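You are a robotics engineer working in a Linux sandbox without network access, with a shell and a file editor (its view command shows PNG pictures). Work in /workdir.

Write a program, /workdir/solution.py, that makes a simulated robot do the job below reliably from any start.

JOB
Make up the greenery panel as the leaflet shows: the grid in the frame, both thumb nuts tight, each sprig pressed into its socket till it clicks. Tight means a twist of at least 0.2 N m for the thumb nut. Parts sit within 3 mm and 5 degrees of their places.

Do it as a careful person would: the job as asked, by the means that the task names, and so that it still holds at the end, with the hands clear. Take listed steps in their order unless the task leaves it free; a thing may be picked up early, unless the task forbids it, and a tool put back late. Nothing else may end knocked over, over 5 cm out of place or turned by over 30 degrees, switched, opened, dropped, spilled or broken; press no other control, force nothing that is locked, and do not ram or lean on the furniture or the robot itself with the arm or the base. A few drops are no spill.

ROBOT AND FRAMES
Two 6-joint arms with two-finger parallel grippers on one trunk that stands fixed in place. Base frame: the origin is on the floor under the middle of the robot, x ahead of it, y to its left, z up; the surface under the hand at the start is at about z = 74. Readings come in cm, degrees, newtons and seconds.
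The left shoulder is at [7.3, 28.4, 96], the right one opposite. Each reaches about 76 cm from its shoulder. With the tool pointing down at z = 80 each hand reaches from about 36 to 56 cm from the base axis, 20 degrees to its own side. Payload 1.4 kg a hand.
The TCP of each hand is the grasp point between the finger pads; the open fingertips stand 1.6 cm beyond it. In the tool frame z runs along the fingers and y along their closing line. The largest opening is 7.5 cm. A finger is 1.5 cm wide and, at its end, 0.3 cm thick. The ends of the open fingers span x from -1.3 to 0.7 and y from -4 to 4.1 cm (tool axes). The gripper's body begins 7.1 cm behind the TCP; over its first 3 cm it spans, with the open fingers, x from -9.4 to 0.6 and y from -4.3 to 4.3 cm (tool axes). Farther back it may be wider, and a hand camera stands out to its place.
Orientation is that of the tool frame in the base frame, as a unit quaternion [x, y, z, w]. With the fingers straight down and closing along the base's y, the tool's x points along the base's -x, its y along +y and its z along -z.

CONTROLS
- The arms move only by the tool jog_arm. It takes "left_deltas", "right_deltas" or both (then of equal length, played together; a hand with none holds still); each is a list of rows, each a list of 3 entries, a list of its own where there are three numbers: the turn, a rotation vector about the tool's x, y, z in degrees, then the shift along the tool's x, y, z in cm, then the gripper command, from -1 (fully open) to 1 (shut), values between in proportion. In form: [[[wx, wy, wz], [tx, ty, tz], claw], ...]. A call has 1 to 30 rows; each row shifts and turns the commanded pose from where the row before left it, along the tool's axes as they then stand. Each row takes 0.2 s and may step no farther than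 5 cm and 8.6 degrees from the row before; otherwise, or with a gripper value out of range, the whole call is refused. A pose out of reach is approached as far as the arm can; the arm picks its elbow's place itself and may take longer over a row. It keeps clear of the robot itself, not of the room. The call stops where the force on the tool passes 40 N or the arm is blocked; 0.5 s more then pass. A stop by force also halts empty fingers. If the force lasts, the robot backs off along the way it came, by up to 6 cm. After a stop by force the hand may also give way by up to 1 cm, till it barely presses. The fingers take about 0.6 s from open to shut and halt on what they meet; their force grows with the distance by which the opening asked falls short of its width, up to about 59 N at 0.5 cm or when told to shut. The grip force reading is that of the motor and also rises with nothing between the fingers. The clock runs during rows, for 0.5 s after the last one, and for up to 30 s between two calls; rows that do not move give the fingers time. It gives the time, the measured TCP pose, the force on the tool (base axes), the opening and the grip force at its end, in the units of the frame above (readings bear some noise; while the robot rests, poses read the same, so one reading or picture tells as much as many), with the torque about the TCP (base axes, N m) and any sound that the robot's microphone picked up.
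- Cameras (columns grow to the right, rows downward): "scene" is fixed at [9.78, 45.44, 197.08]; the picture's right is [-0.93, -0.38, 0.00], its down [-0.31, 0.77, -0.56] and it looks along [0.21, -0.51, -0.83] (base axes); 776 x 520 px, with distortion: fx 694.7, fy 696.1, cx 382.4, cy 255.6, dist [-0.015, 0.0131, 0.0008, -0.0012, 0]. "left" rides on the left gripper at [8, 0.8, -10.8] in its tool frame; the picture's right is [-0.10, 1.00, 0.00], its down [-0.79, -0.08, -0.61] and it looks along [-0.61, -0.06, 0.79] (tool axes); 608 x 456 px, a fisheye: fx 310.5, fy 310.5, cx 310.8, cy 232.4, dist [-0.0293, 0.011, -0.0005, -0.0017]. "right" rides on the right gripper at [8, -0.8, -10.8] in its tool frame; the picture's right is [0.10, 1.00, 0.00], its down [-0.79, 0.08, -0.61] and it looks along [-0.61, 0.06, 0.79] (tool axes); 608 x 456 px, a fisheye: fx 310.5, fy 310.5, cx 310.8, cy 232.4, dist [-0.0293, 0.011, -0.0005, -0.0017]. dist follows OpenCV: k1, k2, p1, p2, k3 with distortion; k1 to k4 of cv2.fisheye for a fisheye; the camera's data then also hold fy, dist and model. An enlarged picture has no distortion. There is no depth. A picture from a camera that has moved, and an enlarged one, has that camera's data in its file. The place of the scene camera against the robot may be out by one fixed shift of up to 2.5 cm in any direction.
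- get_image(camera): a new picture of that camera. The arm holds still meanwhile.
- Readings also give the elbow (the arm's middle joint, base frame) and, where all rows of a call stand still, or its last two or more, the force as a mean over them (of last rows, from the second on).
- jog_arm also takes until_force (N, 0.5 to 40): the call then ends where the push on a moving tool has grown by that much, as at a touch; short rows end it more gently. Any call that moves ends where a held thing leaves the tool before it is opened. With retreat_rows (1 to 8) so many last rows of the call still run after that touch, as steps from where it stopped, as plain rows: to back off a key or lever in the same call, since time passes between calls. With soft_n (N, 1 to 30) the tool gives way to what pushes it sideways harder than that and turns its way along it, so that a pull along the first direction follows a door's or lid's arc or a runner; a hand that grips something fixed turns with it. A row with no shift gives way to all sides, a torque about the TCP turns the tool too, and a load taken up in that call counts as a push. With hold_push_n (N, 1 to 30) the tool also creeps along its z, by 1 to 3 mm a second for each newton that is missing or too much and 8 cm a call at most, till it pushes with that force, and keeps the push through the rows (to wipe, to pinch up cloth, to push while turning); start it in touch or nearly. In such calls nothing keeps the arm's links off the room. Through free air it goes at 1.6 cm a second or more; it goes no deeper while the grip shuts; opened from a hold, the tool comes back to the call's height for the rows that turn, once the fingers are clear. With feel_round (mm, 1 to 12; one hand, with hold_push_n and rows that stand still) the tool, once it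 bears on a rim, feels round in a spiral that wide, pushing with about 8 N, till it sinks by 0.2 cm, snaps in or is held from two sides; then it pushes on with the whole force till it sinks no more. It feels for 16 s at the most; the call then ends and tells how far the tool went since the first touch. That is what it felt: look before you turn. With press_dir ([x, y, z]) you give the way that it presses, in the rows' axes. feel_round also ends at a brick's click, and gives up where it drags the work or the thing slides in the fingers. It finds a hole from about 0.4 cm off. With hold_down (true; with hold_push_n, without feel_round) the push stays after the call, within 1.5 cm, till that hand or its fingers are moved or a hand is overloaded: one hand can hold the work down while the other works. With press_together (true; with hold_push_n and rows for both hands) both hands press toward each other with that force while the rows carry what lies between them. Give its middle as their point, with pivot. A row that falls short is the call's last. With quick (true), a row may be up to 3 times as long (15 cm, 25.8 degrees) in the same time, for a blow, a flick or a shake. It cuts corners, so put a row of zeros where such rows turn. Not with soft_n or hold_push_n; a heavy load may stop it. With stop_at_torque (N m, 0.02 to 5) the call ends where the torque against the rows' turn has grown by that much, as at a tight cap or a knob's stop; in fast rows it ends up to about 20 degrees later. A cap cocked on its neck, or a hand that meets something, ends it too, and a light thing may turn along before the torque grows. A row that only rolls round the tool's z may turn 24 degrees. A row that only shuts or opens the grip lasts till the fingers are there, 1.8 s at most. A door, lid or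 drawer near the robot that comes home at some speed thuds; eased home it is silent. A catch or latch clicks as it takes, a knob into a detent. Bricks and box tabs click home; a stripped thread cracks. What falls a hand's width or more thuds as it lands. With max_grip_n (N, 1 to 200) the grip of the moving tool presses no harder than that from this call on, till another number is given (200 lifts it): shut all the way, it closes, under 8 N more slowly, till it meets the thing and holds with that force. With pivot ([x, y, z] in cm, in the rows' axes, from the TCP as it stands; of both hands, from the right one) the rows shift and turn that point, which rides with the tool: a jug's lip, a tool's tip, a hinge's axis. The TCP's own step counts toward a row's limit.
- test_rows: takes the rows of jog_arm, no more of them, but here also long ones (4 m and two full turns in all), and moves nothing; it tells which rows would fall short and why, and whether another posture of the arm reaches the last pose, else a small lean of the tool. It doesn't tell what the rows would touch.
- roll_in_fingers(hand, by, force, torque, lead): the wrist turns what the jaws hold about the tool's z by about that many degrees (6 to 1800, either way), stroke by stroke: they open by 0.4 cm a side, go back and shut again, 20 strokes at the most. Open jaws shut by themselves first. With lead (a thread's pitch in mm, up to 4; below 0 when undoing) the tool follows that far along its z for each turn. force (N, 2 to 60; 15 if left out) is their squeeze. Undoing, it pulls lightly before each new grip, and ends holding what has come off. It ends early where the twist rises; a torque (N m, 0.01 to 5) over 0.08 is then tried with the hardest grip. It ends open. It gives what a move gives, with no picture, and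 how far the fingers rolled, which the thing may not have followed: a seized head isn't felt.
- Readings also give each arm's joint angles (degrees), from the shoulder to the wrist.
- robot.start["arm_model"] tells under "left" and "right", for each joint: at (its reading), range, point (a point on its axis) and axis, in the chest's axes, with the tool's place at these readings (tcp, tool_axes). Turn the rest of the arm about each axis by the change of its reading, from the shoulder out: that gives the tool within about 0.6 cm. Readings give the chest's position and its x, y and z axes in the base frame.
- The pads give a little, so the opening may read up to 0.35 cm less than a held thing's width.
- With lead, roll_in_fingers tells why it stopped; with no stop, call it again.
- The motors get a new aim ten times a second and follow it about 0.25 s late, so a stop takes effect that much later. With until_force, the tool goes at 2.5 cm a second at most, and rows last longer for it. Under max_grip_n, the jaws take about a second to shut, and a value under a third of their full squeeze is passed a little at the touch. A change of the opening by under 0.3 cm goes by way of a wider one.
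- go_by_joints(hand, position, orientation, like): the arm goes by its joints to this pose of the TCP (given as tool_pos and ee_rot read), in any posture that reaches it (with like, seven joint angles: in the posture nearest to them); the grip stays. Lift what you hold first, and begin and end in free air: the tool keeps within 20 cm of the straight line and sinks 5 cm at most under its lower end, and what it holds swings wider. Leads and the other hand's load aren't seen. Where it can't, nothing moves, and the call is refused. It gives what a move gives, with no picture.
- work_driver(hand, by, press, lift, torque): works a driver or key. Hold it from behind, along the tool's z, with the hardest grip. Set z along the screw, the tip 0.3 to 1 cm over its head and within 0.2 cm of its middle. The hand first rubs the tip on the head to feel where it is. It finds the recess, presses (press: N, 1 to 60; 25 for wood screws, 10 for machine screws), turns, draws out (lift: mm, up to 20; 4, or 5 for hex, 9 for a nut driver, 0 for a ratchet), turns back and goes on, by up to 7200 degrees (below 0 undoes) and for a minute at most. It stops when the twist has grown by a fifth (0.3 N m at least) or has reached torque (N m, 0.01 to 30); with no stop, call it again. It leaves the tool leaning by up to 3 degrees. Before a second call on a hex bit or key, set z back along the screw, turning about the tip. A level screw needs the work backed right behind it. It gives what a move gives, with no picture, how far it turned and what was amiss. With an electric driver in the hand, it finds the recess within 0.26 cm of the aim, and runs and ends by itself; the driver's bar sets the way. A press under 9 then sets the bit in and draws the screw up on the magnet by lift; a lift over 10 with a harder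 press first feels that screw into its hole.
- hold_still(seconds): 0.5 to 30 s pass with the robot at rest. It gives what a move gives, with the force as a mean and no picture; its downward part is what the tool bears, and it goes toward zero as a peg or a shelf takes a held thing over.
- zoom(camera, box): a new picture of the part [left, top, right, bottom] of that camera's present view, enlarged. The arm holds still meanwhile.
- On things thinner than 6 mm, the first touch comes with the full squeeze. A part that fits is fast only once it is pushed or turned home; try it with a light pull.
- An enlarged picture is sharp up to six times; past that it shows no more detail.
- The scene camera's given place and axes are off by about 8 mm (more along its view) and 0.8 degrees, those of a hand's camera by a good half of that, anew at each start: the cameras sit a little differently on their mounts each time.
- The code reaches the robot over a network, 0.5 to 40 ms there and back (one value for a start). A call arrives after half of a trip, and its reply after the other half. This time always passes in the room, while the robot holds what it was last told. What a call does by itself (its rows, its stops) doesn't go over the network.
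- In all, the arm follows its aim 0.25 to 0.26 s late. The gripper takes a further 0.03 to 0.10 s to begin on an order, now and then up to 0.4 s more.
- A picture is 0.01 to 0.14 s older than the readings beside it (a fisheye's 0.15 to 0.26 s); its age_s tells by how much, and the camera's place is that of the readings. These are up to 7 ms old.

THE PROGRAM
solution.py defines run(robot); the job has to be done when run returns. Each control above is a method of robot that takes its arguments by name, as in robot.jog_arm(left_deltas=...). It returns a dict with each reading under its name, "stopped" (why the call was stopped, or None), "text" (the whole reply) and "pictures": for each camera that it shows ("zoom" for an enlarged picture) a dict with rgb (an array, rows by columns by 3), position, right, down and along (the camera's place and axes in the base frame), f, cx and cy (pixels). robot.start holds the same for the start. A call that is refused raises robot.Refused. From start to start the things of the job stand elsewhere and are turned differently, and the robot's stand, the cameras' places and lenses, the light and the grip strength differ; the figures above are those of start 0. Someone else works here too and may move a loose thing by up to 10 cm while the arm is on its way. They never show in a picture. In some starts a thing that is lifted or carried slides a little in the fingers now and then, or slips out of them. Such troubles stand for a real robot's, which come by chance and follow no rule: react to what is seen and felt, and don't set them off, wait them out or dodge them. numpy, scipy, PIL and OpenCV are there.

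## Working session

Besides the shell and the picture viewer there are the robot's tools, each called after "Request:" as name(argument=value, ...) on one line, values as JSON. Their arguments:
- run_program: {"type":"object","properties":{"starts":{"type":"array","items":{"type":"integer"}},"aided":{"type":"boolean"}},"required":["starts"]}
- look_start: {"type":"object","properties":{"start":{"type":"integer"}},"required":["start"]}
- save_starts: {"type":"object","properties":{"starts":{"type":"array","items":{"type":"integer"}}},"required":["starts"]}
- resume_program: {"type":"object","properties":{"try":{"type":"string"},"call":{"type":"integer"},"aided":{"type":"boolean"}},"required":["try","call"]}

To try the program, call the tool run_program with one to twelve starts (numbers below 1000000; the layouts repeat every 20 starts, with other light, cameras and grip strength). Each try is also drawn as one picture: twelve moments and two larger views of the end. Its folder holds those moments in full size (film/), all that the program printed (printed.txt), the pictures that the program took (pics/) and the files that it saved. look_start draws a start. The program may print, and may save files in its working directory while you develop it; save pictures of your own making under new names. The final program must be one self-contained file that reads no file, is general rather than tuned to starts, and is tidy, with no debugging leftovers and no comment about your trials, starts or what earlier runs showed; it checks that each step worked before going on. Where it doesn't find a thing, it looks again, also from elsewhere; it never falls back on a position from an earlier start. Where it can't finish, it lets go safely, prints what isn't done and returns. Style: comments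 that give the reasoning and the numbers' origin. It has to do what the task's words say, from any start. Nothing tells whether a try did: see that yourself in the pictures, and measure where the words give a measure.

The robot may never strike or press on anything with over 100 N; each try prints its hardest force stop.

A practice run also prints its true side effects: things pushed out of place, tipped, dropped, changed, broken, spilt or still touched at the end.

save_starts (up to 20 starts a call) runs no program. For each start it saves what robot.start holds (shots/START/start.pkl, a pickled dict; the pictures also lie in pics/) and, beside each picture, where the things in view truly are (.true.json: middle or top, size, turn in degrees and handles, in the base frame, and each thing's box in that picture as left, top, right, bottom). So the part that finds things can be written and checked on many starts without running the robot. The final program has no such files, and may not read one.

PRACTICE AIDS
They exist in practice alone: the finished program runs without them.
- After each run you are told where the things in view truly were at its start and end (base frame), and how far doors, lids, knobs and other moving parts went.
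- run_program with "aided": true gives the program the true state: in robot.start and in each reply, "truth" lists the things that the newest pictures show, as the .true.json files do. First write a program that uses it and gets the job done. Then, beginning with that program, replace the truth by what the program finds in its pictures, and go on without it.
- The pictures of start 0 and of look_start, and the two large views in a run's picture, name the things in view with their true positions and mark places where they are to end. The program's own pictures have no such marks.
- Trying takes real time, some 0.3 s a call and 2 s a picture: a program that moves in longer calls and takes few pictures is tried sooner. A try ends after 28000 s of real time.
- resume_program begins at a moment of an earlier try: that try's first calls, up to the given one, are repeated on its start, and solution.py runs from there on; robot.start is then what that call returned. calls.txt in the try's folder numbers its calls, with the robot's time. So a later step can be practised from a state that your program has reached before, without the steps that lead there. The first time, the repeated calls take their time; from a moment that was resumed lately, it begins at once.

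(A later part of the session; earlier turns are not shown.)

```bash
cd /workdir; cat src/10_core.py src/20_parts.py src/30_kin.py src/40_pic.py
```

```text
import itertools
from functools import cached_property

import cv2
import numpy as np
from scipy import ndimage
from scipy.optimize import least_squares
from scipy.spatial.transform import Rotation

# ---------------------------------------------------------------------------
# Geometry (cm and degrees throughout; a pose is a 4 x 4 matrix)
# ---------------------------------------------------------------------------

UP = np.array([0.0, 0.0, 1.0])


def norm(v):
    return np.linalg.norm(v, axis=-1)


def unit(v):
    v = np.asarray(v, float)
    return v / (norm(v)[..., None] + 1e-12)


def sind(angle):
    return np.sin(np.radians(angle))


def cosd(angle):
    return np.cos(np.radians(angle))


def atan2d(y, x):
    return np.degrees(np.arctan2(y, x))


def angle_between(a, b):
    return atan2d(norm(np.cross(a, b)), np.sum(a * b, -1))


def rot(vector):
    return Rotation.from_rotvec(vector, degrees=True).as_matrix()


def rotvec(matrix):
    return Rotation.from_matrix(matrix).as_rotvec(degrees=True)


def about(axis, angle):
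    """Rotation matrices about the x, y or z axis (0, 1, 2), for any array of angles."""
    i, j = (axis + 1) % 3, (axis + 2) % 3
    R = np.zeros(np.shape(angle) + (3, 3))
    R[..., axis, axis] = 1
    R[..., i, i] = R[..., j, j] = cosd(angle)
    R[..., j, i] = sind(angle)
    R[..., i, j] = -R[..., j, i]
    return R


def swing(a, b):
    """The smallest rotation that takes direction a to direction b."""
    return rot(unit(np.cross(a, b) + [1e-9, 0, 0]) * angle_between(a, b))


def pose(R, p):
    T = np.zeros(np.broadcast_shapes(np.shape(R)[:-2], np.shape(p)[:-1]) + (4, 4))
    T[..., :3, :3], T[..., :3, 3], T[..., 3, 3] = R, p, 1
    return T


def shift(p):
    return pose(np.eye(3), p)


def flat_pose(x, y, yaw, z):
    return pose(about(2, yaw), [x, y, z])


def yaw_of(T):
    return atan2d(T[..., 1, 0], T[..., 0, 0])


def inv(T):
    Rt = np.swapaxes(T[..., :3, :3], -1, -2)
    return pose(Rt, -(Rt @ T[..., :3, 3:])[..., 0])


def apply(T, points):
    """Points carried by one pose, or (n x 3) points by each of several poses."""
    if T.ndim == 2:
        return np.asarray(points, float) @ T[:3, :3].T + T[:3, 3]
    return np.asarray(points, float) @ np.swapaxes(T[..., :3, :3], -1, -2) + T[..., None, :3, 3]


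def nudge(T, x):
    """T turned by x[:3] and shifted by x[3:6] in its own axes."""
    return T @ pose(rot(x[:3]), x[3:6])


def lattice(*axes):
    """All combinations of the given values, one per row."""
    return np.stack(np.meshgrid(*axes, indexing="ij"), -1).reshape(-1, len(axes)).astype(float)


# ---------------------------------------------------------------------------
# The parts. Sizes were measured in enlarged pictures; each origin is the
# middle of the part's underside, with x along its long side.
# ---------------------------------------------------------------------------

TABLE = 74.0                       # height of the work surface, as the task gives it

FRAME_OUTER = (14.5, 9.8)          # half length and half width
FRAME_INNER = (12.9, 8.2)
FRAME_RIM, FRAME_FLOOR = 2.7, 1.0  # heights of the rim and of the back board

PITCH, ROW = 6.8, 5.89             # the sockets form equilateral triangles
GRID_BORDER = (12.58, 7.89)        # middle lines of the outer bars
BAR = 0.34                         # width and height of a bar
SOCKET_TOP = 1.8
STUD_X = 10.9                      # the eyes and the studs lie on the long middle line


# ---------------------------------------------------------------------------
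# Arm kinematics. Lengths and ranges are those of robot.start["arm_model"].
# ---------------------------------------------------------------------------

SIDE = {"left": -1, "right": 1}    # the two arms' joints 1, 5 and 6 count in opposite senses
UPPER_ARM, FOREARM, WRIST, CRANK = 26.40, 25.22, 7.40, 13.76
WRIST_TO_TCP = np.array([4.40, 0.0, 16.63])
# The elbow is straight at CRANK degrees; it is kept a little bent, away from that singularity.
JOINT_LOW = np.array([-148.0, -88.0, 20.0, -88.0, 2.0, -118.0])
JOINT_HIGH = np.array([173.0, 118.0, 175.0, 88.0, 178.0, 118.0])


def shoulder(hand):
    return np.array([6.0, -30.0 * SIDE[hand], 96.0])


def forward(hand, q):
    """TCP poses for joint angles (... x 6)."""
    q, side = np.asarray(q, float), SIDE[hand]
    links = np.cumsum(q[..., 1:4], -1) - [0, CRANK, 0]
    lengths = np.array([UPPER_ARM, FOREARM, WRIST])
    radius, heading = 2.0 + sind(links) @ lengths, side * q[..., 0]
    wrist = np.stack([radius * cosd(heading), radius * sind(heading), cosd(links) @ lengths], -1)
    R = (about(2, heading) @ about(1, links[..., 2])
         @ about(0, side * (q[..., 4] - 90)) @ about(2, side * q[..., 5]))
    return pose(R, shoulder(hand) + wrist + R @ WRIST_TO_TCP)


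def inverse(hand, T):
    """Joint angles for TCP poses; the elbow comes out straight where a pose is too far."""
    R, side = T[..., :3, :3], SIDE[hand]
    wrist = T[..., :3, 3] - R @ WRIST_TO_TCP - shoulder(hand)
    heading = atan2d(wrist[..., 1], wrist[..., 0])
    local = about(2, -heading) @ R
    pitch = atan2d(local[..., 0, 2], local[..., 2, 2]) % 360
    lean = -np.degrees(np.arcsin(np.clip(local[..., 1, 2], -1, 1)))
    roll = atan2d(local[..., 1, 0], local[..., 1, 1])
    r = norm(wrist[..., :2]) - 2.0 - WRIST * sind(pitch)
    z = wrist[..., 2] - WRIST * cosd(pitch)
    cosine = np.clip((r * r + z * z - UPPER_ARM ** 2 - FOREARM ** 2) / (2 * UPPER_ARM * FOREARM), -1, 1)
    bend = np.degrees(np.arccos(cosine))
    upper = atan2d(r, z) - atan2d(FOREARM * sind(bend), UPPER_ARM + FOREARM * cosine)
    elbow = bend + CRANK
    return np.stack([side * heading, upper, elbow, pitch - upper - elbow, 90 + side * lean, side * roll], -1)


def joint_margin(q):
    return np.minimum(q - JOINT_LOW, JOINT_HIGH - q).min(-1)


def hand_axes(heading, lean):
    """Fingers that close along a level line and lean from straight down toward the heading.

    The camera is on the side away from the heading, so a lean brings it lower.
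    """
    return about(2, heading) @ about(1, 180.0 - np.asarray(lean))


def nominal_mount(hand):
    """The hand camera's pose in the tool frame, as the task gives it."""
    side = SIDE[hand]
    along = unit([-0.609, 0.060 * side, 0.791])
    down = unit(np.cross(along, [0.0975 * side, 0.995, 0.0]))
    return pose(np.column_stack([np.cross(down, along), down, along]), [8.0, -0.8 * side, -10.8])


class ArmErrors:
    """How an arm truly stands for given motor readings.

    The 20 numbers are the joints' offsets, their sag under the arm's weight, the turn and
    shift of the arm's foot, and the turn of the camera about the fingertips. Fitted to views
    of the grid and the frame they bring the readings' error from degrees and centimetres down
    to about 0.2 degrees and 0.1 cm. SPREAD is the size to be expected of each.
    """
    SPREAD = np.array([1, 1, 1, 3, 2, 2, 0.5, 0.5, 0.6, 0.4, 0.5, 0.6, 0.3, 0.5, 0.5, 0.4, 0.1, 0.3, 0.1, 0.002])

    def __init__(self, hand):
        self.hand = hand
        self.values = np.zeros(len(self.SPREAD))
        self.mount_at_tips = nominal_mount(hand)

    def tool(self, q, values=None):
        x = self.values if values is None else values
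        links = np.cumsum(q[..., 1:4], -1) - [0, CRANK, 0]
        upper, fore, tool = np.moveaxis(sind(links), -1, 0)
        # Each joint sags with the level reach of the links beyond it.
        levers = np.stack([1.3 * upper + fore + 0.3 * tool, fore + 0.3 * tool, tool,
                           cosd(q[..., 4]) * cosd(links[..., 2])], -1)
        bent = q + x[:6]
        bent[..., 1:5] += x[6:10] * levers
        foot = shoulder(self.hand)
        T = pose(rot(x[10:13]), x[13:16]) @ shift(-foot) @ forward(self.hand, bent)
        T[..., :3, 3] = foot + T[..., :3, 3] * (1 + x[19])
        return T

    def mount(self, values=None):
        x = self.values if values is None else values
        return pose(rot(x[16:19]), Fingers.TIP) @ shift(-Fingers.TIP) @ self.mount_at_tips

    def reading(self, T):
        """The pose to command so that the tool truly stands at T."""
        aim = T
        for _ in range(3):
            q = inverse(self.hand, aim)
            aim = forward(self.hand, q) @ inv(self.tool(q)) @ T
        return aim


# ---------------------------------------------------------------------------
# Pictures and colours
# ---------------------------------------------------------------------------

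def log_colour(rgb):
    """log(R/G), log(B/G) and log brightness; shade changes only the last of them."""
    logs = np.log(rgb + 4.0)       # the 4 calms the grain of nearly black pixels
    return np.stack([logs[..., 0] - logs[..., 1], logs[..., 2] - logs[..., 1], logs[..., 1]], -1)


def table_colour(rgb):
    """The table is the bluest large thing in view; its colour takes out a camera's cast."""
    colours = log_colour(cv2.GaussianBlur(rgb.astype(np.float32), (0, 0), 1.0)).reshape(-1, 3)
    colours = colours[(colours[:, 2] > 3.6) & (np.abs(colours[:, 1]) < 0.3)]
    blueness = colours[:, 1] - colours[:, 0]
    return np.median(colours[blueness > np.percentile(blueness, 97) - 0.12], 0)


def above(value, limit, width):
    """A soft 'value > limit', from 0 to 1."""
    return np.clip(0.5 + (value - limit) / width, 0.0, 1.0)


def likeness(colours, name):
    """How much colours, taken relative to the table's, look like the named material (0 to 1).

    Typical (red, blue) values: hand and grid (0.16, -0.15), white flower and paper
    (0.16, -0.26), wood (0.38, -0.54), yellow grass and brass (0.35, -1.3), boxwood
    (-0.25, -0.9), purple (0.45, 0.5). The limits lie halfway between neighbours.
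    """
    red, blue, light = np.moveaxis(colours, -1, 0)
    if name == "table":
        return above(blue - red, -0.17, 0.1) * above(0.2, np.hypot(red, blue), 0.06)
    if name == "hand":
        return above(0.14, np.hypot(red - 0.16, blue + 0.15), 0.1) * above(-0.1, light, 0.3)
    if name == "wood":
        return above(red, 0.26, 0.1) * above(-0.27, blue, 0.1) * above(blue, -0.85, 0.15)
    if name == "yellow":
        return above(-0.82, blue, 0.2) * above(red, 0.15, 0.1)
    if name == "boxwood":
        return above(-0.25, blue, 0.15) * above(0.03, red, 0.1)
    if name == "purple":
        return above(red + blue, 0.33, 0.2) * above(blue, -0.05, 0.1)
    if name == "white":
        return (above(0.11, np.abs(red - 0.16), 0.06) * above(0.17, np.abs(blue + 0.31), 0.06)
                * above(light, -0.55, 0.2))
    raise ValueError(name)


def sample(image, uv):
    """The image's values at pixel positions (... x 2), interpolated."""
    flat = np.clip(uv, -1e4, 1e4).reshape(-1, 2).astype(np.float32)
    count = len(flat)
    flat = np.pad(flat, ((0, 1000 - count % 1000), (0, 0))).reshape(-1, 1000, 2)
    values = cv2.remap(image, flat, None, cv2.INTER_LINEAR, borderMode=cv2.BORDER_REPLICATE)
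    return values.reshape((-1,) + image.shape[2:])[:count].reshape(uv.shape[:-1] + image.shape[2:])


def finger_corners(side, gap):
    """Corners of one finger's plate in the tool frame: straight toward the camera, slanted behind."""
    outline = [(0.7, 1.6, 0.3), (-0.45, 1.6, 0.3), (-4.3, -3.0, 1.0), (-7.0, -6.5, 1.6), (0.7, -6.5, 2.3)]
    return np.array([(x, side * (gap / 2 + y), z) for x, z, thick in outline for y in (0, thick)])


HAND_BODY = lattice([-11.5, 0.9], [-5.0, 5.0], [-6.3, -10.5])


class Picture:
    """A picture with its lens; T is the camera's pose as well as it is known."""

    def __init__(self, data, tint, arm=None):
        self.rgb, self.tint, self.arm = data["rgb"], tint, arm
        self.size = np.array(self.rgb.shape[1::-1])
        self.focal = np.array([data["f"], data.get("fy", data["f"])])
        self.centre = np.array([data["cx"], data["cy"]]) - 0.5    # given from the pixels' corners
        self.model, self.dist = data.get("model"), data.get("dist")
        axes = np.column_stack([data["right"], data["down"], data["along"]])
        self.stand = pose(Rotation.from_matrix(axes).as_matrix(), data["position"])
        if arm:
            self.q, self.gap = arm.q, arm.gap
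        self.masks = {}

    @property
    def T(self):
        return self.arm.errors.tool(self.q) @ self.arm.errors.mount() if self.arm else self.stand

    def pixels(self, P):
        """Pixel positions of points given in the camera's axes."""
        k = self.dist
        if self.model == "fisheye":
            r = np.hypot(P[..., 0], P[..., 1]) + 1e-9
            theta = np.arctan2(r, P[..., 2])
            xy = P[..., :2] * (theta * self.fisheye_gain(theta) / r)[..., None]
        else:
            xy = P[..., :2] / np.maximum(P[..., 2:], 1e-2)
            if self.model:
                x, y = xy[..., 0], xy[..., 1]
                r2 = np.minimum(x * x + y * y, 1.0)
                gain = 1 + r2 * (k[0] + r2 * (k[1] + r2 * k[4]))
                xy = np.stack([x * gain + 2 * k[2] * x * y + k[3] * (r2 + 2 * x * x),
                               y * gain + k[2] * (r2 + 2 * y * y) + 2 * k[3] * x * y], -1)
        return xy * self.focal + self.centre

    def fisheye_gain(self, theta):
        k, t2 = self.dist, np.minimum(theta, 1.4) ** 2
        return 1 + t2 * (k[0] + t2 * (k[1] + t2 * (k[2] + t2 * k[3])))

    def rays(self, uv):
        """Unit lines of sight, in the camera's axes, through pixel positions."""
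        xy = (np.asarray(uv, float) - self.centre) / self.focal
        if self.model == "fisheye":
            r = theta = norm(xy)[..., None] + 1e-9
            for _ in range(5):
                theta = r / self.fisheye_gain(theta)
            return np.concatenate([xy / r * np.sin(theta), np.cos(theta)], -1)
        ray = np.concatenate([xy, np.ones_like(xy[..., :1])], -1)
        for _ in range(3 if self.model else 0):
            ray[..., :2] += xy - (self.pixels(ray) - self.centre) / self.focal
        return unit(ray)

    def project(self, points):
        return self.pixels(apply(inv(self.T), points))

    def on_plane(self, uv, z):
        T = self.T
        ray = self.rays(uv) @ T[:3, :3].T
        return T[:3, 3] + ray * ((z - T[2, 3]) / ray[..., 2:])

    @cached_property
    def smooth(self):
        return cv2.GaussianBlur(self.rgb.astype(np.float32), (0, 0), 0.8 if self.model else 1.3)

    @cached_property
    def colours(self):
        return (log_colour(self.smooth) - self.tint).astype(np.float32)

    def mask(self, name):
        if name not in self.masks:
            self.masks[name] = likeness(self.colours, name).astype(np.float32)
        return self.masks[name]

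    @cached_property
    def clear(self):
        """1 where the picture shows the room, 0 at its border and on the camera's own hand."""
        clear = np.zeros(self.size[::-1], np.uint8)
        clear[2:-2, 2:-2] = 1
        if self.model == "fisheye":      # its corners are black
            clear &= cv2.circle(np.zeros_like(clear), tuple(self.centre.astype(int).tolist()), 332, 1, -1)
        if self.arm:
            to_camera = inv(self.arm.errors.mount())
            for corners in (finger_corners(1, self.gap), finger_corners(-1, self.gap), HAND_BODY):
                for triangle in itertools.combinations(apply(to_camera, corners), 3):
                    rim = np.linspace(triangle, np.roll(triangle, -1, 0), 4, False, axis=1).reshape(-1, 3)
                    cv2.fillPoly(clear, [np.clip(self.pixels(rim), -3e4, 3e4).astype(np.int32)], 0)
        return clear.astype(np.float32)

    def sees(self, uv):
        return sample(self.clear, uv) > 0.99
```

```bash
cd /workdir; cat src/50_fit.py src/60_arm.py
```

```text
# ---------------------------------------------------------------------------
# Fitting the parts' outlines to pictures
# ---------------------------------------------------------------------------
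# A shape has outline(eye): points on its visible edges as seen from eye, with the direction
# of the edge and the outward side at each; and contrast(inner, outer): how much the colours
# on the two sides of an edge look like one of its own.

def straight(a, b, outward, spacing, trim=0.0):
    """Outline rows (point, direction, outward) along the line from a to b."""
    a, b = np.asarray(a, float), np.asarray(b, float)
    length, along = norm(b - a), unit(b - a)
    steps = np.linspace(trim, length - trim, max(2, round((length - 2 * trim) / spacing)))
    return np.array([(a + t * along, along, outward) for t in steps])


def find_edges(pic, shape, T, reach):
    """Search across a shape's outline (at pose T in the camera's axes) for its true edges.

    Returns the outline points that were found, for each the normal of the plane through the
    camera and the edge, and the number of points that were in view.
    """
    rows = shape.outline(inv(T)[:3, 3])
    points = apply(T, rows[:, 0])
    across = unit(np.cross(points, rows[:, 1] @ T[:3, :3].T))
    across *= np.sign(np.sum(across * (rows[:, 2] @ T[:3, :3].T), 1))[:, None]
    # Samples lie half a blur width apart; the two sides' colours are read four samples off.
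    step = np.median(norm(points)) / pic.focal[0] * (0.5 if pic.model else 1.2)
    half = int(max(reach / step, 3)) + 4
    offsets = np.arange(-half, half + 1) * step
    uv = pic.pixels(points[:, None] + across[:, None] * offsets[:, None])
    rgb = sample(pic.smooth, uv)
    colours = log_colour(rgb) - pic.tint
    slope = norm(rgb[:, 5:-3] - rgb[:, 3:-5])
    in_view = pic.sees(uv) | shape.is_hand
    fitting = shape.contrast(colours[:, :-8], colours[:, 8:]) * in_view[:, :-8] * in_view[:, 8:]
    peak = (slope[:, 1:-1] >= slope[:, :-2]) & (slope[:, 1:-1] > slope[:, 2:])
    merit = peak * (fitting * slope)[:, 1:-1] * (1 - 0.5 * (offsets[5:-5] / offsets[-5]) ** 2)
    n, best = np.arange(len(rows)), merit.argmax(1) + 1
    found = (merit.max(1) > 0) & (fitting[n, best] > 0.5)
    before, at, after = slope[n, best - 1], slope[n, best], slope[n, best + 1]
    offset = offsets[best + 4] + 0.5 * step * (before - after) / np.minimum(before - 2 * at + after, -1e-6)
    sight = unit(points + across * offset[:, None])
    normals = unit(across - sight * np.sum(across * sight, 1)[:, None])
    return rows[found, 0], normals[found], int(np.sum(in_view[:, half - 4] & in_view[:, half + 4]))


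class Fit:
    """The pose place(x) that lays a shape's outline on its edges in the pictures.

    x is held near 0 within spread. reaches are the search widths, round by round. The pose is
    in the frame in which the cameras are given (the room if they are left out). support is
    the share of the visible outline that lies on edges, count the number of such points.
    """

    def __init__(self, pics, shape, place, spread, reaches, cameras=None):
        views = [inv(T) for T in cameras or [pic.T for pic in pics]]
        spread = np.asarray(spread, float)
        x = np.zeros(len(spread))
        for reach in reaches:
            found = [find_edges(pic, shape, view @ place(x * spread), reach) for pic, view in zip(pics, views)]
            distance = np.mean([norm((view @ place(x * spread))[:3, 3]) for view in views])
            scale = reach / 5 / distance

            def misses(y):
                T = place(y * spread)
                return np.concatenate([np.sum(unit(apply(view @ T, points)) * normals, 1)
                                       for view, (points, normals, _) in zip(views, found)]) / scale

            for _ in range(4):     # Gauss-Newton steps in which stray edges count for little
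                miss = misses(x)
                slopes = np.column_stack([(misses(x + d) - miss) / 1e-4 for d in np.eye(len(x)) * 1e-4])
                weighted = slopes.T / (1 + miss ** 2)
                x = x - np.linalg.solve(weighted @ slopes + np.eye(len(x)), weighted @ miss + x)
        self.x, self.T = x * spread, place(x * spread)
        self.count = int(np.sum(np.abs(misses(x)) < 2))
        self.support = self.count / max(1, sum(seen for _, _, seen in found))


class Fingers:
    """The outline of the open fingers' last 2.5 cm, in the tool frame."""
    is_hand = True
    TIP = np.array([0.7, 0.0, 1.6])     # midway between the corners nearest the camera
    # Each edge: its ends, with y counted from the pad, and its outward side.
    EDGES = [((0.7, 0.33, 1.3), (0.7, 0.78, -1.1), (0, 1, 0)), ((0.7, 0.1, 1.62), (0.7, 0.2, 1.62), (0.8, 0, 0.6)),
             ((0.6, 0, 1.51), (-0.3, 0, 1.45), (0, -1, 0)), ((-0.42, 0, 1.33), (-2.0, 0, -0.62), (0, -1, 0))]

    def __init__(self, gap):
        rows = np.concatenate([straight(a, b, out, 0.2) for a, b, out in self.EDGES])
        rows[:, 0, 1] += gap / 2
        self.rows = np.concatenate([rows, rows * [1, -1, 1]])

    def outline(self, eye):
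        return self.rows

    @staticmethod
    def contrast(inner, outer):
        return (likeness(inner, "hand") * above(norm(outer - inner), 0.18, 0.1)
                * above(outer[..., 2], inner[..., 2], 0.2))


def find_mount(hand, pics):
    """The camera's true pose in the tool frame, from where the fingers show in its pictures."""
    fingers, mount = Fingers(pics[0].gap), nominal_mount(hand)
    grey = np.mean([pic.mask("hand") for pic in pics], 0)     # the background changes, the fingers stay
    sideways = np.arange(-1.4, 1.41, 0.07)                    # three times the mount's usual error
    shifts = lattice(sideways, sideways, np.arange(-1.8, 1.81, 0.3)) @ mount[:3, :3].T
    inner, outer = (sample(grey, pics[0].pixels(apply(inv(mount), shifts[:, None] + fingers.rows[:, 0]
                                                      + d * fingers.rows[:, 2]))) for d in (-0.12, 0.12))
    tip = fingers.TIP + shifts[(inner - outer).mean(1).argmax()]
    fit = Fit(pics, fingers, lambda x: pose(about(2, x[3]), tip + x[:3]) @ shift(-fingers.TIP),
              [0.3] * 4, (0.2, 0.12, 0.08), [mount] * len(pics))
    return inv(fit.T) @ mount if fit.support > 0.4 else None


class Frame:
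    """The wooden frame: its outline against the table, and the back board's against the rim."""
    is_hand = False
    cue_height = 1.5

    @staticmethod
    def outline(eye):
        rows = []
        for axis, sign in itertools.product((0, 1), (1, -1)):
            out, along = np.eye(3)[axis] * sign, np.eye(3)[1 - axis]
            # A wall that faces the eye is seen down to its foot; otherwise its top edge shows.
            for half, z in ((FRAME_OUTER, 0.0 if eye @ out > FRAME_OUTER[axis] else FRAME_RIM),
                            (FRAME_INNER, FRAME_RIM if eye @ out > FRAME_INNER[axis] else FRAME_FLOOR)):
                middle, end = out * half[axis] + UP * z, along * half[1 - axis]
                edge = straight(middle - end, middle + end, out, 0.5, 0.6)
                if z == 0.0:       # a grey stop on the table hides the middle of each side's foot
                    edge = edge[np.abs(edge[:, 0] @ along) > 0.68 * half[1 - axis]]
                rows.append(edge)
        return np.concatenate(rows)

    @staticmethod
    def contrast(inner, outer):
        darker = above(inner[..., 2] - outer[..., 2], 0.12, 0.1) * likeness(outer, "wood")
        return likeness(inner, "wood") * np.maximum(likeness(outer, "table"), darker)

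    @staticmethod
    def cue(pic, uv):
        return sample(pic.mask("wood") - pic.mask("table"), uv)

    @staticmethod
    def pattern(xy):
        beyond = (np.abs(xy) - FRAME_OUTER).max(-1)
        return (beyond < 0) * np.where(beyond > -3, 1.0, 0.3) - (beyond > 0) * (beyond < 3)


def grid_bars():
    """The grid's long bars as outline rows on their middle lines, clear of the sockets."""
    (x, y), z, rows = GRID_BORDER, BAR / 2, []
    for side in (1, -1):
        inner = [((0, 0), (side * PITCH, 0)), ((side * PITCH, 0), (side * STUD_X, 0))]
        for k in (-PITCH, 0, PITCH):
            corners = [(k, 0), (k - PITCH / 2, side * ROW), (k + PITCH / 2, side * ROW)]
            inner += itertools.combinations(corners, 2)
        border = [((-x, side * y), (x, side * y)), ((side * x, -y), (side * x, y))]
        for bars, trim in ((inner, 1.3), (border, 0.6)):
            rows += [straight((*a, z), (*b, z), unit([a[1] - b[1], b[0] - a[0], 0]), 0.7, trim) for a, b in bars]
    return np.concatenate(rows)


class Grid:
    """The lattice grid: both edges of its dark bars."""
    is_hand = False
    cue_height = BAR / 2
    BARS = grid_bars()

    @classmethod
    def outline(cls, eye):
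        middle, along, side = cls.BARS.transpose(1, 0, 2)
        facing = np.sign(np.sum((eye - middle) * side, 1))[:, None]
        corner = (side - facing * UP) * BAR / 2
        return np.concatenate([np.stack([middle + s * corner, along, s * side], 1) for s in (1, -1)])

    @staticmethod
    def contrast(inner, outer):
        return above(outer[..., 2] - inner[..., 2], 0.25, 0.2)

    @staticmethod
    def cue(pic, uv):
        light = sample(pic.colours, uv)[..., 2]
        return np.minimum(cv2.morphologyEx(light, cv2.MORPH_BLACKHAT, np.ones((7, 7))), 0.6)

    @classmethod
    def pattern(cls, xy):
        distance = norm(xy[..., None, :] - cls.BARS[:, 0, :2]).min(-1)
        ridge, near = np.exp(-(distance / 0.7) ** 2), distance < 2.5
        return (ridge - ridge[near].mean()) * near


def match_from_above(pic, shape, z, near=None, within=6.0):
    """Rough pose of the frame or grid: its pattern is tried on the picture laid flat."""
    cell, half = 0.5, 42           # 21 cm from the middle holds either pattern at any turn
    if near is None:               # everything that the arms can reach
        low, high, yaws = np.array([10.0, -70.0]), np.array([75.0, 70.0]), np.arange(0, 180, 4)
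    else:
        low, high, yaws = near[:2, 3] - within, near[:2, 3] + within, yaw_of(near) + np.arange(-9, 10, 3)
    xs, ys = (np.arange(a - half * cell, b + half * cell, cell / 2) - cell / 4 for a, b in zip(low, high))
    xs, ys = xs[:len(xs) // 2 * 2], ys[:len(ys) // 2 * 2]
    uv = pic.project(lattice(xs, ys, [z + shape.cue_height])).reshape(len(xs), len(ys), 2)
    cue = cv2.resize(shape.cue(pic, uv) * pic.sees(uv), None, fx=0.5, fy=0.5, interpolation=cv2.INTER_AREA)
    span = np.arange(-half, half + 1)
    cells = lattice(span, span).reshape(len(span), len(span), 2)
    pattern = shape.pattern(cells * cell).astype(np.float32)
    best = (-np.inf, None)
    for yaw in yaws:
        turned = sample(pattern, (cells @ about(2, yaw)[:2, :2])[..., ::-1] + half)
        scores = cv2.matchTemplate(cue, turned, cv2.TM_CCORR)
        if scores.max() > best[0]:
            place = low + np.array(np.unravel_index(scores.argmax(), scores.shape)) * cell
            best = (scores.max(), flat_pose(*place, yaw, z))
    return best[1]


def fit_panel(pic, shape, guess, reaches=(1.5, 1.0, 0.6, 0.35, 0.2)):
    """The frame's or grid's pose in one picture, or None if too little of it is made out."""
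    fit = Fit([pic], shape, lambda x: nudge(guess, x), [3, 3, 3, 2, 2, 2], reaches)
    return fit if fit.count > 120 and fit.support > 0.55 else None


# ---------------------------------------------------------------------------
# Self-calibration
# ---------------------------------------------------------------------------

class Panel:
    """The frame or the grid as it lies level in one place. Its sightings calibrate the arms."""

    def __init__(self, shape, T, z):
        self.shape, self.z = shape, z
        self.place = np.array([T[0, 3], T[1, 3], yaw_of(T)])

    @property
    def T(self):
        return flat_pose(*self.place, self.z)


class Calibration:
    """Finds the arms' errors and the panels' places that agree with all sightings."""

    def __init__(self, arms):
        self.sightings = {arm: [] for arm in arms}
        self.panels = []

    def add(self, pic, panel, fit):
        if panel not in self.panels:
            self.panels.append(panel)
        in_camera = inv(pic.T) @ fit.T
        weight = min(1.0, 30.0 / norm(in_camera[:3, 3])) ** 2     # far views tell less
        self.sightings[pic.arm].append((pic.q, in_camera, self.panels.index(panel), weight))

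    def solve(self):
        arms = [arm for arm, seen in self.sightings.items() if seen]
        data = [[np.array(column) for column in zip(*self.sightings[arm])] for arm in arms]
        count = len(arms) * len(ArmErrors.SPREAD)

        def split(y):
            return y[:count].reshape(len(arms), -1) * ArmErrors.SPREAD, y[count:].reshape(-1, 3)

        def misses(y):
            errors, places = split(y)
            panels = inv(np.array([flat_pose(*place, panel.z) for place, panel in zip(places, self.panels)]))
            parts = [y[:count]]
            for arm, x, (q, in_camera, index, weight) in zip(arms, errors, data):
                off = panels[index] @ arm.errors.tool(q, x) @ arm.errors.mount(x) @ in_camera
                # One near sighting is good to about 0.25 degrees and 0.08 cm; a wrong one fades out.
                miss = np.hstack([rotvec(off[:, :3, :3]) / 0.25, off[:, :3, 3] / 0.08]) * weight[:, None]
                parts.append((miss / (1 + (norm(miss)[:, None] / 5) ** 2) ** 0.3).ravel())
            return np.concatenate(parts)

        start = [arm.errors.values / ArmErrors.SPREAD for arm in arms] + [panel.place for panel in self.panels]
        errors, places = split(least_squares(misses, np.concatenate(start), ftol=1e-3, max_nfev=25).x)
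        for arm, x in zip(arms, errors):
            arm.errors.values = x
        for panel, place in zip(self.panels, places):
            panel.place = place


# ---------------------------------------------------------------------------
# Moving an arm
# ---------------------------------------------------------------------------

FULL_GAP = 7.5
ZERO = [0.0, 0.0, 0.0]


class Arm:
    """One arm with its camera. Poses given to it and read from T are true ones, not readings."""

    def __init__(self, robot, hand):
        self.robot, self.hand = robot, hand
        self.errors = ArmErrors(hand)
        self.tint = table_colour(robot.get_image(camera=hand)["pictures"][hand]["rgb"])
        self.claw = -1.0
        self.read(robot.start)

    def read(self, reply):
        self.reply = reply
        self.reading = pose(Rotation.from_quat(self.value("ee_rot")).as_matrix(), self.value("tool_pos"))
        self.q = inverse(self.hand, self.reading)     # finer than the rounded joint angles
        self.gap = self.value("finger_gap")
        return reply

    def value(self, name):
        return self.reply[f"{self.hand}_{name}"]

    @property
    def T(self):
        return self.errors.tool(self.q)

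    def jog(self, steps, **options):
        """Play (turn, shift) rows, 30 to a call, until they end or a call is stopped."""
        rows = [[list(map(float, turn)), list(map(float, move)), self.claw] for turn, move in steps]
        for first in range(0, len(rows), 30):
            self.read(self.robot.jog_arm(**{f"{self.hand}_deltas": rows[first:first + 30]}, **options))
            if self.reply["stopped"]:
                break
        return self.reply

    def follow(self, path, stride=3.0, turn=8.0, **options):
        """Go through the poses in straight pieces, at most stride cm and turn degrees a row."""
        steps, here = [], self.reading
        for there in self.errors.reading(np.array(path)):
            way, spin = there[:3, 3] - here[:3, 3], rotvec(here[:3, :3].T @ there[:3, :3])
            n = int(max(norm(way) / stride, norm(spin) / turn)) + 1
            steps += [(spin / n, way / n @ here[:3, :3] @ rot(spin * i / n)) for i in range(n)]
            here = there
        return self.jog(steps, **options)

    def move(self, T, stride=1.5, **options):
        return self.follow([T], stride, **options)

    def move_by(self, way, stride=1.5, **options):
        n = int(norm(way) / stride) + 1
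        return self.jog([(ZERO, np.divide(way, n) @ self.T[:3, :3])] * n, **options)

    def settle(self, T, within=0.06, tries=6):
        """Friction leaves the tool 1 to 2 mm off its aim; small corrections take that out."""
        for _ in range(tries):
            off = inv(self.T) @ T
            spin = rotvec(off[:3, :3])
            if norm(off[:3, 3]) < within and norm(spin) < 10 * within:
                return True
            self.jog([(0.7 * spin, 0.7 * off[:3, 3])])
        return False

    def set_gap(self, gap):
        self.claw = float(np.clip(1 - 2 * gap / FULL_GAP, -1, 1))
        return self.jog([(ZERO, ZERO)] * 2)

    def shut(self, force):
        self.claw = 1.0
        return self.jog([(ZERO, ZERO)] * 3, max_grip_n=force)

    def look(self):
        return Picture(self.robot.get_image(camera=self.hand)["pictures"][self.hand], self.tint, self)

    def zoom(self, lens, point, radius):
        """An enlarged picture of the room within radius of a point; lens is any full picture of this camera."""
        centre = apply(inv(self.T @ self.errors.mount()), point)
        uv = lens.pixels(centre + radius * np.array([[1, 0, 0], [-1, 0, 0], [0, 1, 0], [0, -1, 0]]))
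        box = np.clip([uv.min(0), uv.max(0)], [[0, 0], [8, 8]], [lens.size - 8, lens.size]).ravel().tolist()
        return Picture(self.robot.zoom(camera=self.hand, box=box)["pictures"]["zoom"], self.tint, self)

    def station(self, azimuth, radius, z, heading=0.0, lean=0.0):
        """A tool pose given round the shoulder; heading counts from the arm's own direction."""
        return pose(hand_axes(azimuth + heading, lean),
                    shoulder(self.hand) * [1, 1, 0] + [radius * cosd(azimuth), radius * sind(azimuth), z])

    def sweep(self, start, end):
        """Poses on the way round the shoulder from start to end, each within the joints' ranges."""
        ends = []
        for T in (start, end):
            offset = T[:3, 3] - shoulder(self.hand)
            azimuth = atan2d(offset[1], offset[0])
            turns = Rotation.from_matrix(about(2, -azimuth) @ T[:3, :3] @ about(1, 180)).as_euler("ZYX", True)
            ends.append([azimuth, norm(offset[:2]), offset[2], *turns])
        change = np.abs(np.subtract(*ends))
        count = int(max(norm(change / [4.5, 3.5, 3.5, 1e3, 1e3, 1e3]), norm(change[3:]) / 7.5)) + 2
        azimuth, radius, z, yaw, pitch, roll = np.linspace(*ends, count).T
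        path = pose(about(2, azimuth + yaw) @ about(1, pitch) @ about(0, roll) @ about(1, 180),
                    shoulder(self.hand) + np.column_stack([radius * cosd(azimuth), radius * sind(azimuth), z]))
        path[1:-1] = forward(self.hand, np.clip(inverse(self.hand, path[1:-1]), JOINT_LOW, JOINT_HIGH))
        return path[1:]
```

```bash
cd /workdir; cat dev/util.py dev/exp.py dev/mont.py dev/lay.py; cat dev/gridfit.py dev/errm.py | head -200
```

```text
import json,pickle,glob,sys,time
from sol import *
import sol
from mont import mont
np.set_printoptions(precision=2,suppress=True,linewidth=190)
class FakeArm:
    def __init__(s,hand,q=None,gap=7.5): s.hand=hand; s.q=q; s.gap=gap; s.errors=ArmErrors(hand)
def rawpic(path):
    p=json.load(open(path[:-4]+'.json')); p['rgb']=cv2.imread(path)[:,:,::-1].copy(); return p
def loadpic(path,hand=None,gap=7.5,tint=None,arm=None):
    p=rawpic(path); name=path[:-4].split('_')[-1]
    if arm: hand=arm.hand
    hand=hand or (name if name in SIDE else None)
    if tint is None: tint=table_colour(rawpic(path.rsplit('/',1)[0]+f'/000_{hand or "scene"}.png')['rgb'])
    if hand:
        arm=arm or FakeArm(hand); arm.gap=gap; arm.q=inverse(hand,Picture(p,tint).stand@inv(nominal_mount(hand)))
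    return Picture(p,tint,arm)
def truth(s):
    th={}
    for c in ['scene','left','right']:
        for t in json.load(open(f'/workdir/shots/{s%20}/pics/000_{c}.true.json'))['things']: th[(t['name'],tuple(t.get('centre',[])))]=t
    return list(th.values())
def show(pic,g=0.7): return (255*(pic.rgb[:,:,::-1]/255.)**g).astype(np.uint8).copy()
def dots(im,uv,col=(0,0,255),r=1,k=1):
    for p in np.reshape(uv,(-1,2)):
        if np.all(np.abs(p)<5000): cv2.circle(im,tuple(np.round(((p+.5)*k-.5)*8).astype(int).tolist()),int(r*8),col,-1,cv2.LINE_AA,3)
    return im
def tri(pics,uvs):
    A=np.zeros((3,3));b=np.zeros(3)
    for p,uv in zip(pics,uvs):
        d=p.T[:3,:3]@p.rays(uv); M=np.eye(3)-np.outer(d,d); A+=M; b+=M@p.T[:3,3]
    return np.linalg.solve(A,b)
from util import *
def survey(robot):
    arms={h:Arm(robot,h) for h in SIDE}; pics={h:[] for h in SIDE}
    for h,a in arms.items():
        s=SIDE[h]
        st=[(50,22,96,-20,0),(45,36,104,25,25),(20,36,104,-30,20),(0,22,96,25,0),(-15,37,104,20,28),(-40,34,104,-10,15),(-35,22,96,-15,0)]
        for az,r,z,hd,ln in st:
            a.follow(a.sweep(a.T,a.station(s*az,r,z,s*hd,ln)),4.5,8.5); a.jog([(ZERO,ZERO)]); pics[h].append(a.look())
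    return arms,pics
def strip(o):
    if isinstance(o,Picture):
        for k in ('smooth','colours','clear'): o.__dict__.pop(k,None)
        o.masks={}
class P(pickle.Pickler):
    def persistent_id(s,o):
        strip(o)
        return 'robot' if o is s.robot and o is not None else None
def save(o,f,robot=None):
    with open(f,'wb') as fh: p=P(fh); p.robot=robot; p.dump(o)
def restore(f,robot=None):
    u=pickle.Unpickler(open(f,'rb')); u.persistent_load=lambda i:robot; return u.load()
import sys,cv2,numpy as np
def mont(files,out,cols=2,w=776,gain=1.0,label=True):
    ims=[]
    for f in files:
        im=cv2.imread(f) if isinstance(f,str) else f
        h=int(round(im.shape[0]*w/im.shape[1]))
        im=cv2.resize(im,(w,h),interpolation=cv2.INTER_AREA if w<im.shape[1] else cv2.INTER_CUBIC)
        if gain!=1: im=(255*(im/255.)**(1/gain)).astype(np.uint8)
        if isinstance(f,str) and label: cv2.putText(im,f.split('/')[-1][:-4],(4,14),0,0.45,(0,255,255),1)
        ims.append(im)
    H=max(i.shape[0] for i in ims)
    ims=[np.pad(i,((0,H-i.shape[0]),(0,0),(0,0))) for i in ims]
    while len(ims)%cols: ims.append(np.zeros_like(ims[0]))
    cv2.imwrite(out,np.vstack([np.hstack(ims[i:i+cols]) for i in range(0,len(ims),cols)]))
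if __name__=='__main__':
    mont(sys.argv[5:],sys.argv[1],int(sys.argv[2]),int(sys.argv[3]),float(sys.argv[4]))
import json,pickle,numpy as np
for s in range(20):
    th={}
    for c in ['scene','left','right']:
        for t in json.load(open(f'shots/{s}/pics/000_{c}.true.json'))['things']:
            th[(t['name'],tuple(t.get('centre',t.get('top',[]))))]=t
    d=pickle.load(open(f'shots/{s}/start.pkl','rb'))
    print('==',s,'cam',d['pictures']['scene']['position'],'L',d['left_tool_pos'],'R',d['right_tool_pos'], d['chest position'])
    o=[]
    for (n,c),t in sorted(th.items()):
        if 'sprig' in n or 'nut' in n or 'grid' in n or 'frame' in n:
            o.append(f"{n[:3] if 'holder' not in n else 'HOLD'}({c[0]:.0f},{c[1]:.0f},{c[2]}"+(f" y{t['yaw']:.0f}" if 'grid' in n or 'frame' in n or 'holder' in n else '')+(f" T{t['tilt']}" if t['tilt'] else '')+')')
    print(' '.join(o))
from base import *
from scipy.ndimage import map_coordinates
from scipy.optimize import least_squares
def bars(a=6.8,b=5.895,X=12.575,Y=7.88,E=11.0):
    S=[]
    for s in (1,-1):
        S+=[((-X,s*Y),(X,s*Y),.6),((s*X,-Y),(s*X,Y),.6),((0,0),(s*a,0),1.3),((s*a,0),(s*E,0),1.3)]
        for k in (-1,0,1):
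            S+=[((k*a,0),((k+d)*a,s*b),1.3) for d in (-.5,.5)]+[(((k-.5)*a,s*b),((k+.5)*a,s*b),1.3)]
    return S
def samples(S,z=0.18):
    P=[];D=[]
    for (p,q,m),(p0,q0,_) in zip(S,bars()):
        p=np.r_[p,z];q=np.r_[q,z];L=np.linalg.norm(q-p);d=(q-p)/L
        for t in np.linspace(m,L-m,int(np.linalg.norm(np.subtract(q0,p0))/0.6)): P.append(p+t*d);D.append(d)
    return np.array(P),np.array(D)
GP,GD=samples(bars())
def sample(im,uv): 
    return cv2.remap(im,uv[...,0].astype(np.float32),uv[...,1].astype(np.float32),cv2.INTER_LINEAR,borderMode=cv2.BORDER_REPLICATE)
def nudge(T,x): return T@pose(rot(x[:3]),x[3:6])
def measure(cam,g,T,rng):
    Pc=apply(T,GP); Dc=GD@T[:3,:3].T; N=unit(np.cross(Dc,Pc))
    up=T[:3,2]; side=np.cross(Dc,up); hw=0.5*(0.33*np.abs((N*side).sum(1))+0.36*np.abs(N@up))
    st=rng/20; s=np.arange(-20,21)*st; e=max(0.07,np.linalg.norm(Pc,axis=1).mean()/cam.f[0]*0.9)
    def at(o): return sample(g,cam.proj_c(Pc[:,None]+N[:,None]*(s[None]+o[:,None])[...,None]))
    a=at(-hw-e)-at(-hw+e); b=at(hw+e)-at(hw-e)
    sc=np.where(np.minimum(a,b)>0.1,a+b,0); i=np.clip((sc*(1-0.3*(s/rng)**2)).argmax(1),1,39); k=np.arange(len(i))
    y0,y1,y2=(a+b)[k,i-1],(a+b)[k,i],(a+b)[k,i+1]
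    off=s[i]+st*np.clip(0.5*(y0-y2)/np.minimum(y0-2*y1+y2,-1e-6),-1,1)
    uv=cam.proj_c(Pc); good=(np.minimum(a,b)[k,i]>0.25)&(uv>3).all(1)&(uv<np.array(g.shape[::-1])-4).all(1)
    M=unit(np.cross(Dc,Pc+N*off[:,None]))
    return good,M,Pc+N*off[:,None]
def fit(cam,Tw,coarse=True):
    g=np.log(cv2.GaussianBlur(cam.rgb.astype(np.float32).mean(2),(0,0),0.6)+6)
    T=inv(cam.T)@Tw
    if coarse:
        bh=np.minimum(cv2.morphologyEx(g,cv2.MORPH_BLACKHAT,np.ones((13,13))),0.6); bh=cv2.GaussianBlur(bh,(0,0),2.5)
        best=(-1,)
        sh=np.stack(np.meshgrid(np.arange(-4,4.1,.35),np.arange(-4,4.1,.35),[0]),-1).reshape(-1,3)
        for yaw in range(-8,9,2):
            P=apply(T,(GP[::2]@rot([0,0,yaw]).T)[None]+sh[:,None]); sc=sample(bh,cam.proj_c(P)).mean(1); i=sc.argmax()
            if sc[i]>best[0]: best=(sc[i],np.r_[0,0,yaw,sh[i]])
        T=nudge(T,best[1])
    for rng in (0.9,0.7,0.5,0.3,0.2):
        good,M,Q=measure(cam,g,T,rng)
        f=lambda x:(apply(nudge(T,x),GP[good])*M[good]).sum(1)
        r=least_squares(f,np.zeros(6),loss='cauchy',f_scale=rng/6); T=nudge(T,r.x)
    return T,good,M,np.median(np.abs(r.fun))
if __name__=='__main__':
    import sys
    np.set_printoptions(precision=3,suppress=True,linewidth=150)
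    for run in sys.argv[1:]:
        log=pickle.load(open(run+'/log.pkl','rb')); out=[]
        for e in log:
            g=e['g']; Tw=pose(rot([0,0,g['yaw']]),[*g['centre'][:2],74]); T,good,M,res=fit(e['cam'],Tw)
            e.update(Tc=Tw@inv(T),good=good,M=M,res=res,Tcg=T,Tr=e['cam'].T); del e['cam']
        print([(int(e['good'].sum()),round(float(e['res']),3)) for e in log][::4],len(GP))
        pickle.dump(log,open(run+'/fit.pkl','wb'))
        sub=log[::5]
        def f(x):
            P,_=samples(bars(x[0],x[1],12.55,x[2]))
            return np.concatenate([(apply(nudge(e['Tcg'],x[3+6*i:9+6*i]),P[e['good']])*e['M'][e['good']]).sum(1) for i,e in enumerate(sub)])
        r=least_squares(f,np.r_[7,6.06,7.85,np.zeros(6*len(sub))],loss='cauchy',f_scale=0.03); print(r.x[:3],np.median(abs(r.fun)))
from base import *
from scipy.optimize import least_squares
import sys
np.set_printoptions(precision=2,suppress=True,linewidth=190)
def nudge(T,x): return T@pose(rot(x[:3]),x[3:6])
def levers(h,q):
    s=lambda a: np.sin(np.radians(a))
    l4=s(q[1]+q[2]+q[3]); l3=s(q[1]+q[2]-13.76)+0.3*l4; l2=s(q[1])*1.3+l3
    l5=np.cos(np.radians(q[4]))*np.cos(np.radians(q[1]+q[2]+q[3]))
    return np.array([0,l2,l3,l4,l5,0])
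for run in sys.argv[1:]:
    log=pickle.load(open(run+'/fit.pkl','rb'))
    L=[e for e in log if e['good'].sum()>240 and e['res']<0.02]
    for e in L: e['qq']=ik(e['h'],e['T'])
    print(run,len(L))
    names=['joint','mrot','mpos','brot','bpos','sag']; sz=[6,3,3,3,3,6]; N=sum(sz)
    for sig in ([2,.4,.5,1e-4,1e-4,1e-4],[2,.4,.5,1e-4,1e-4,1],[2,.4,.5,1e-4,.5,1e-4],[2,.4,.5,1e-4,.5,1],[2,.4,.5,.5,.5,1]):
        S=np.r_[np.tile(np.repeat(sig,sz),2),0.3]
        def f(y):
            o=[]; X=y*S
            for e in L:
                h=e['h']; x=X[:N] if h=='left' else X[N:]
                T=pose(rot(x[12:15]),x[15:18]+[6,-30*SG[h],92])@pose(np.eye(3),[-6,30*SG[h],-92])@fk(h,e['qq']+x[:6]+x[18:24]*levers(h,e['qq']))
                M=pose(np.eye(3),x[9:12])@MOUNT(h)@pose(rot(x[6:9]),[0,0,0])
                G=pose(np.eye(3),e['g']['centre']); T=G@pose(rot([0,0,X[-1]]),[0,0,0])@inv(G)@T@M
                D=inv(G)@T@inv(e['Tc'])@G; o.append(np.r_[rotvec(D[:3,:3])/0.15,D[:3,3]/0.06])
            return np.r_[np.concatenate(o),y]
        r=least_squares(f,np.zeros(len(S)),max_nfev=6); R=r.fun[:-len(S)].reshape(-1,6)*[.15,.15,.15,.06,.06,.06]; X=r.x*S
        print(sig,'res',R.std(0),round(r.cost)); 
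        if sig[5]==1: print('  ',X[:N]);print('  ',X[N:])
```

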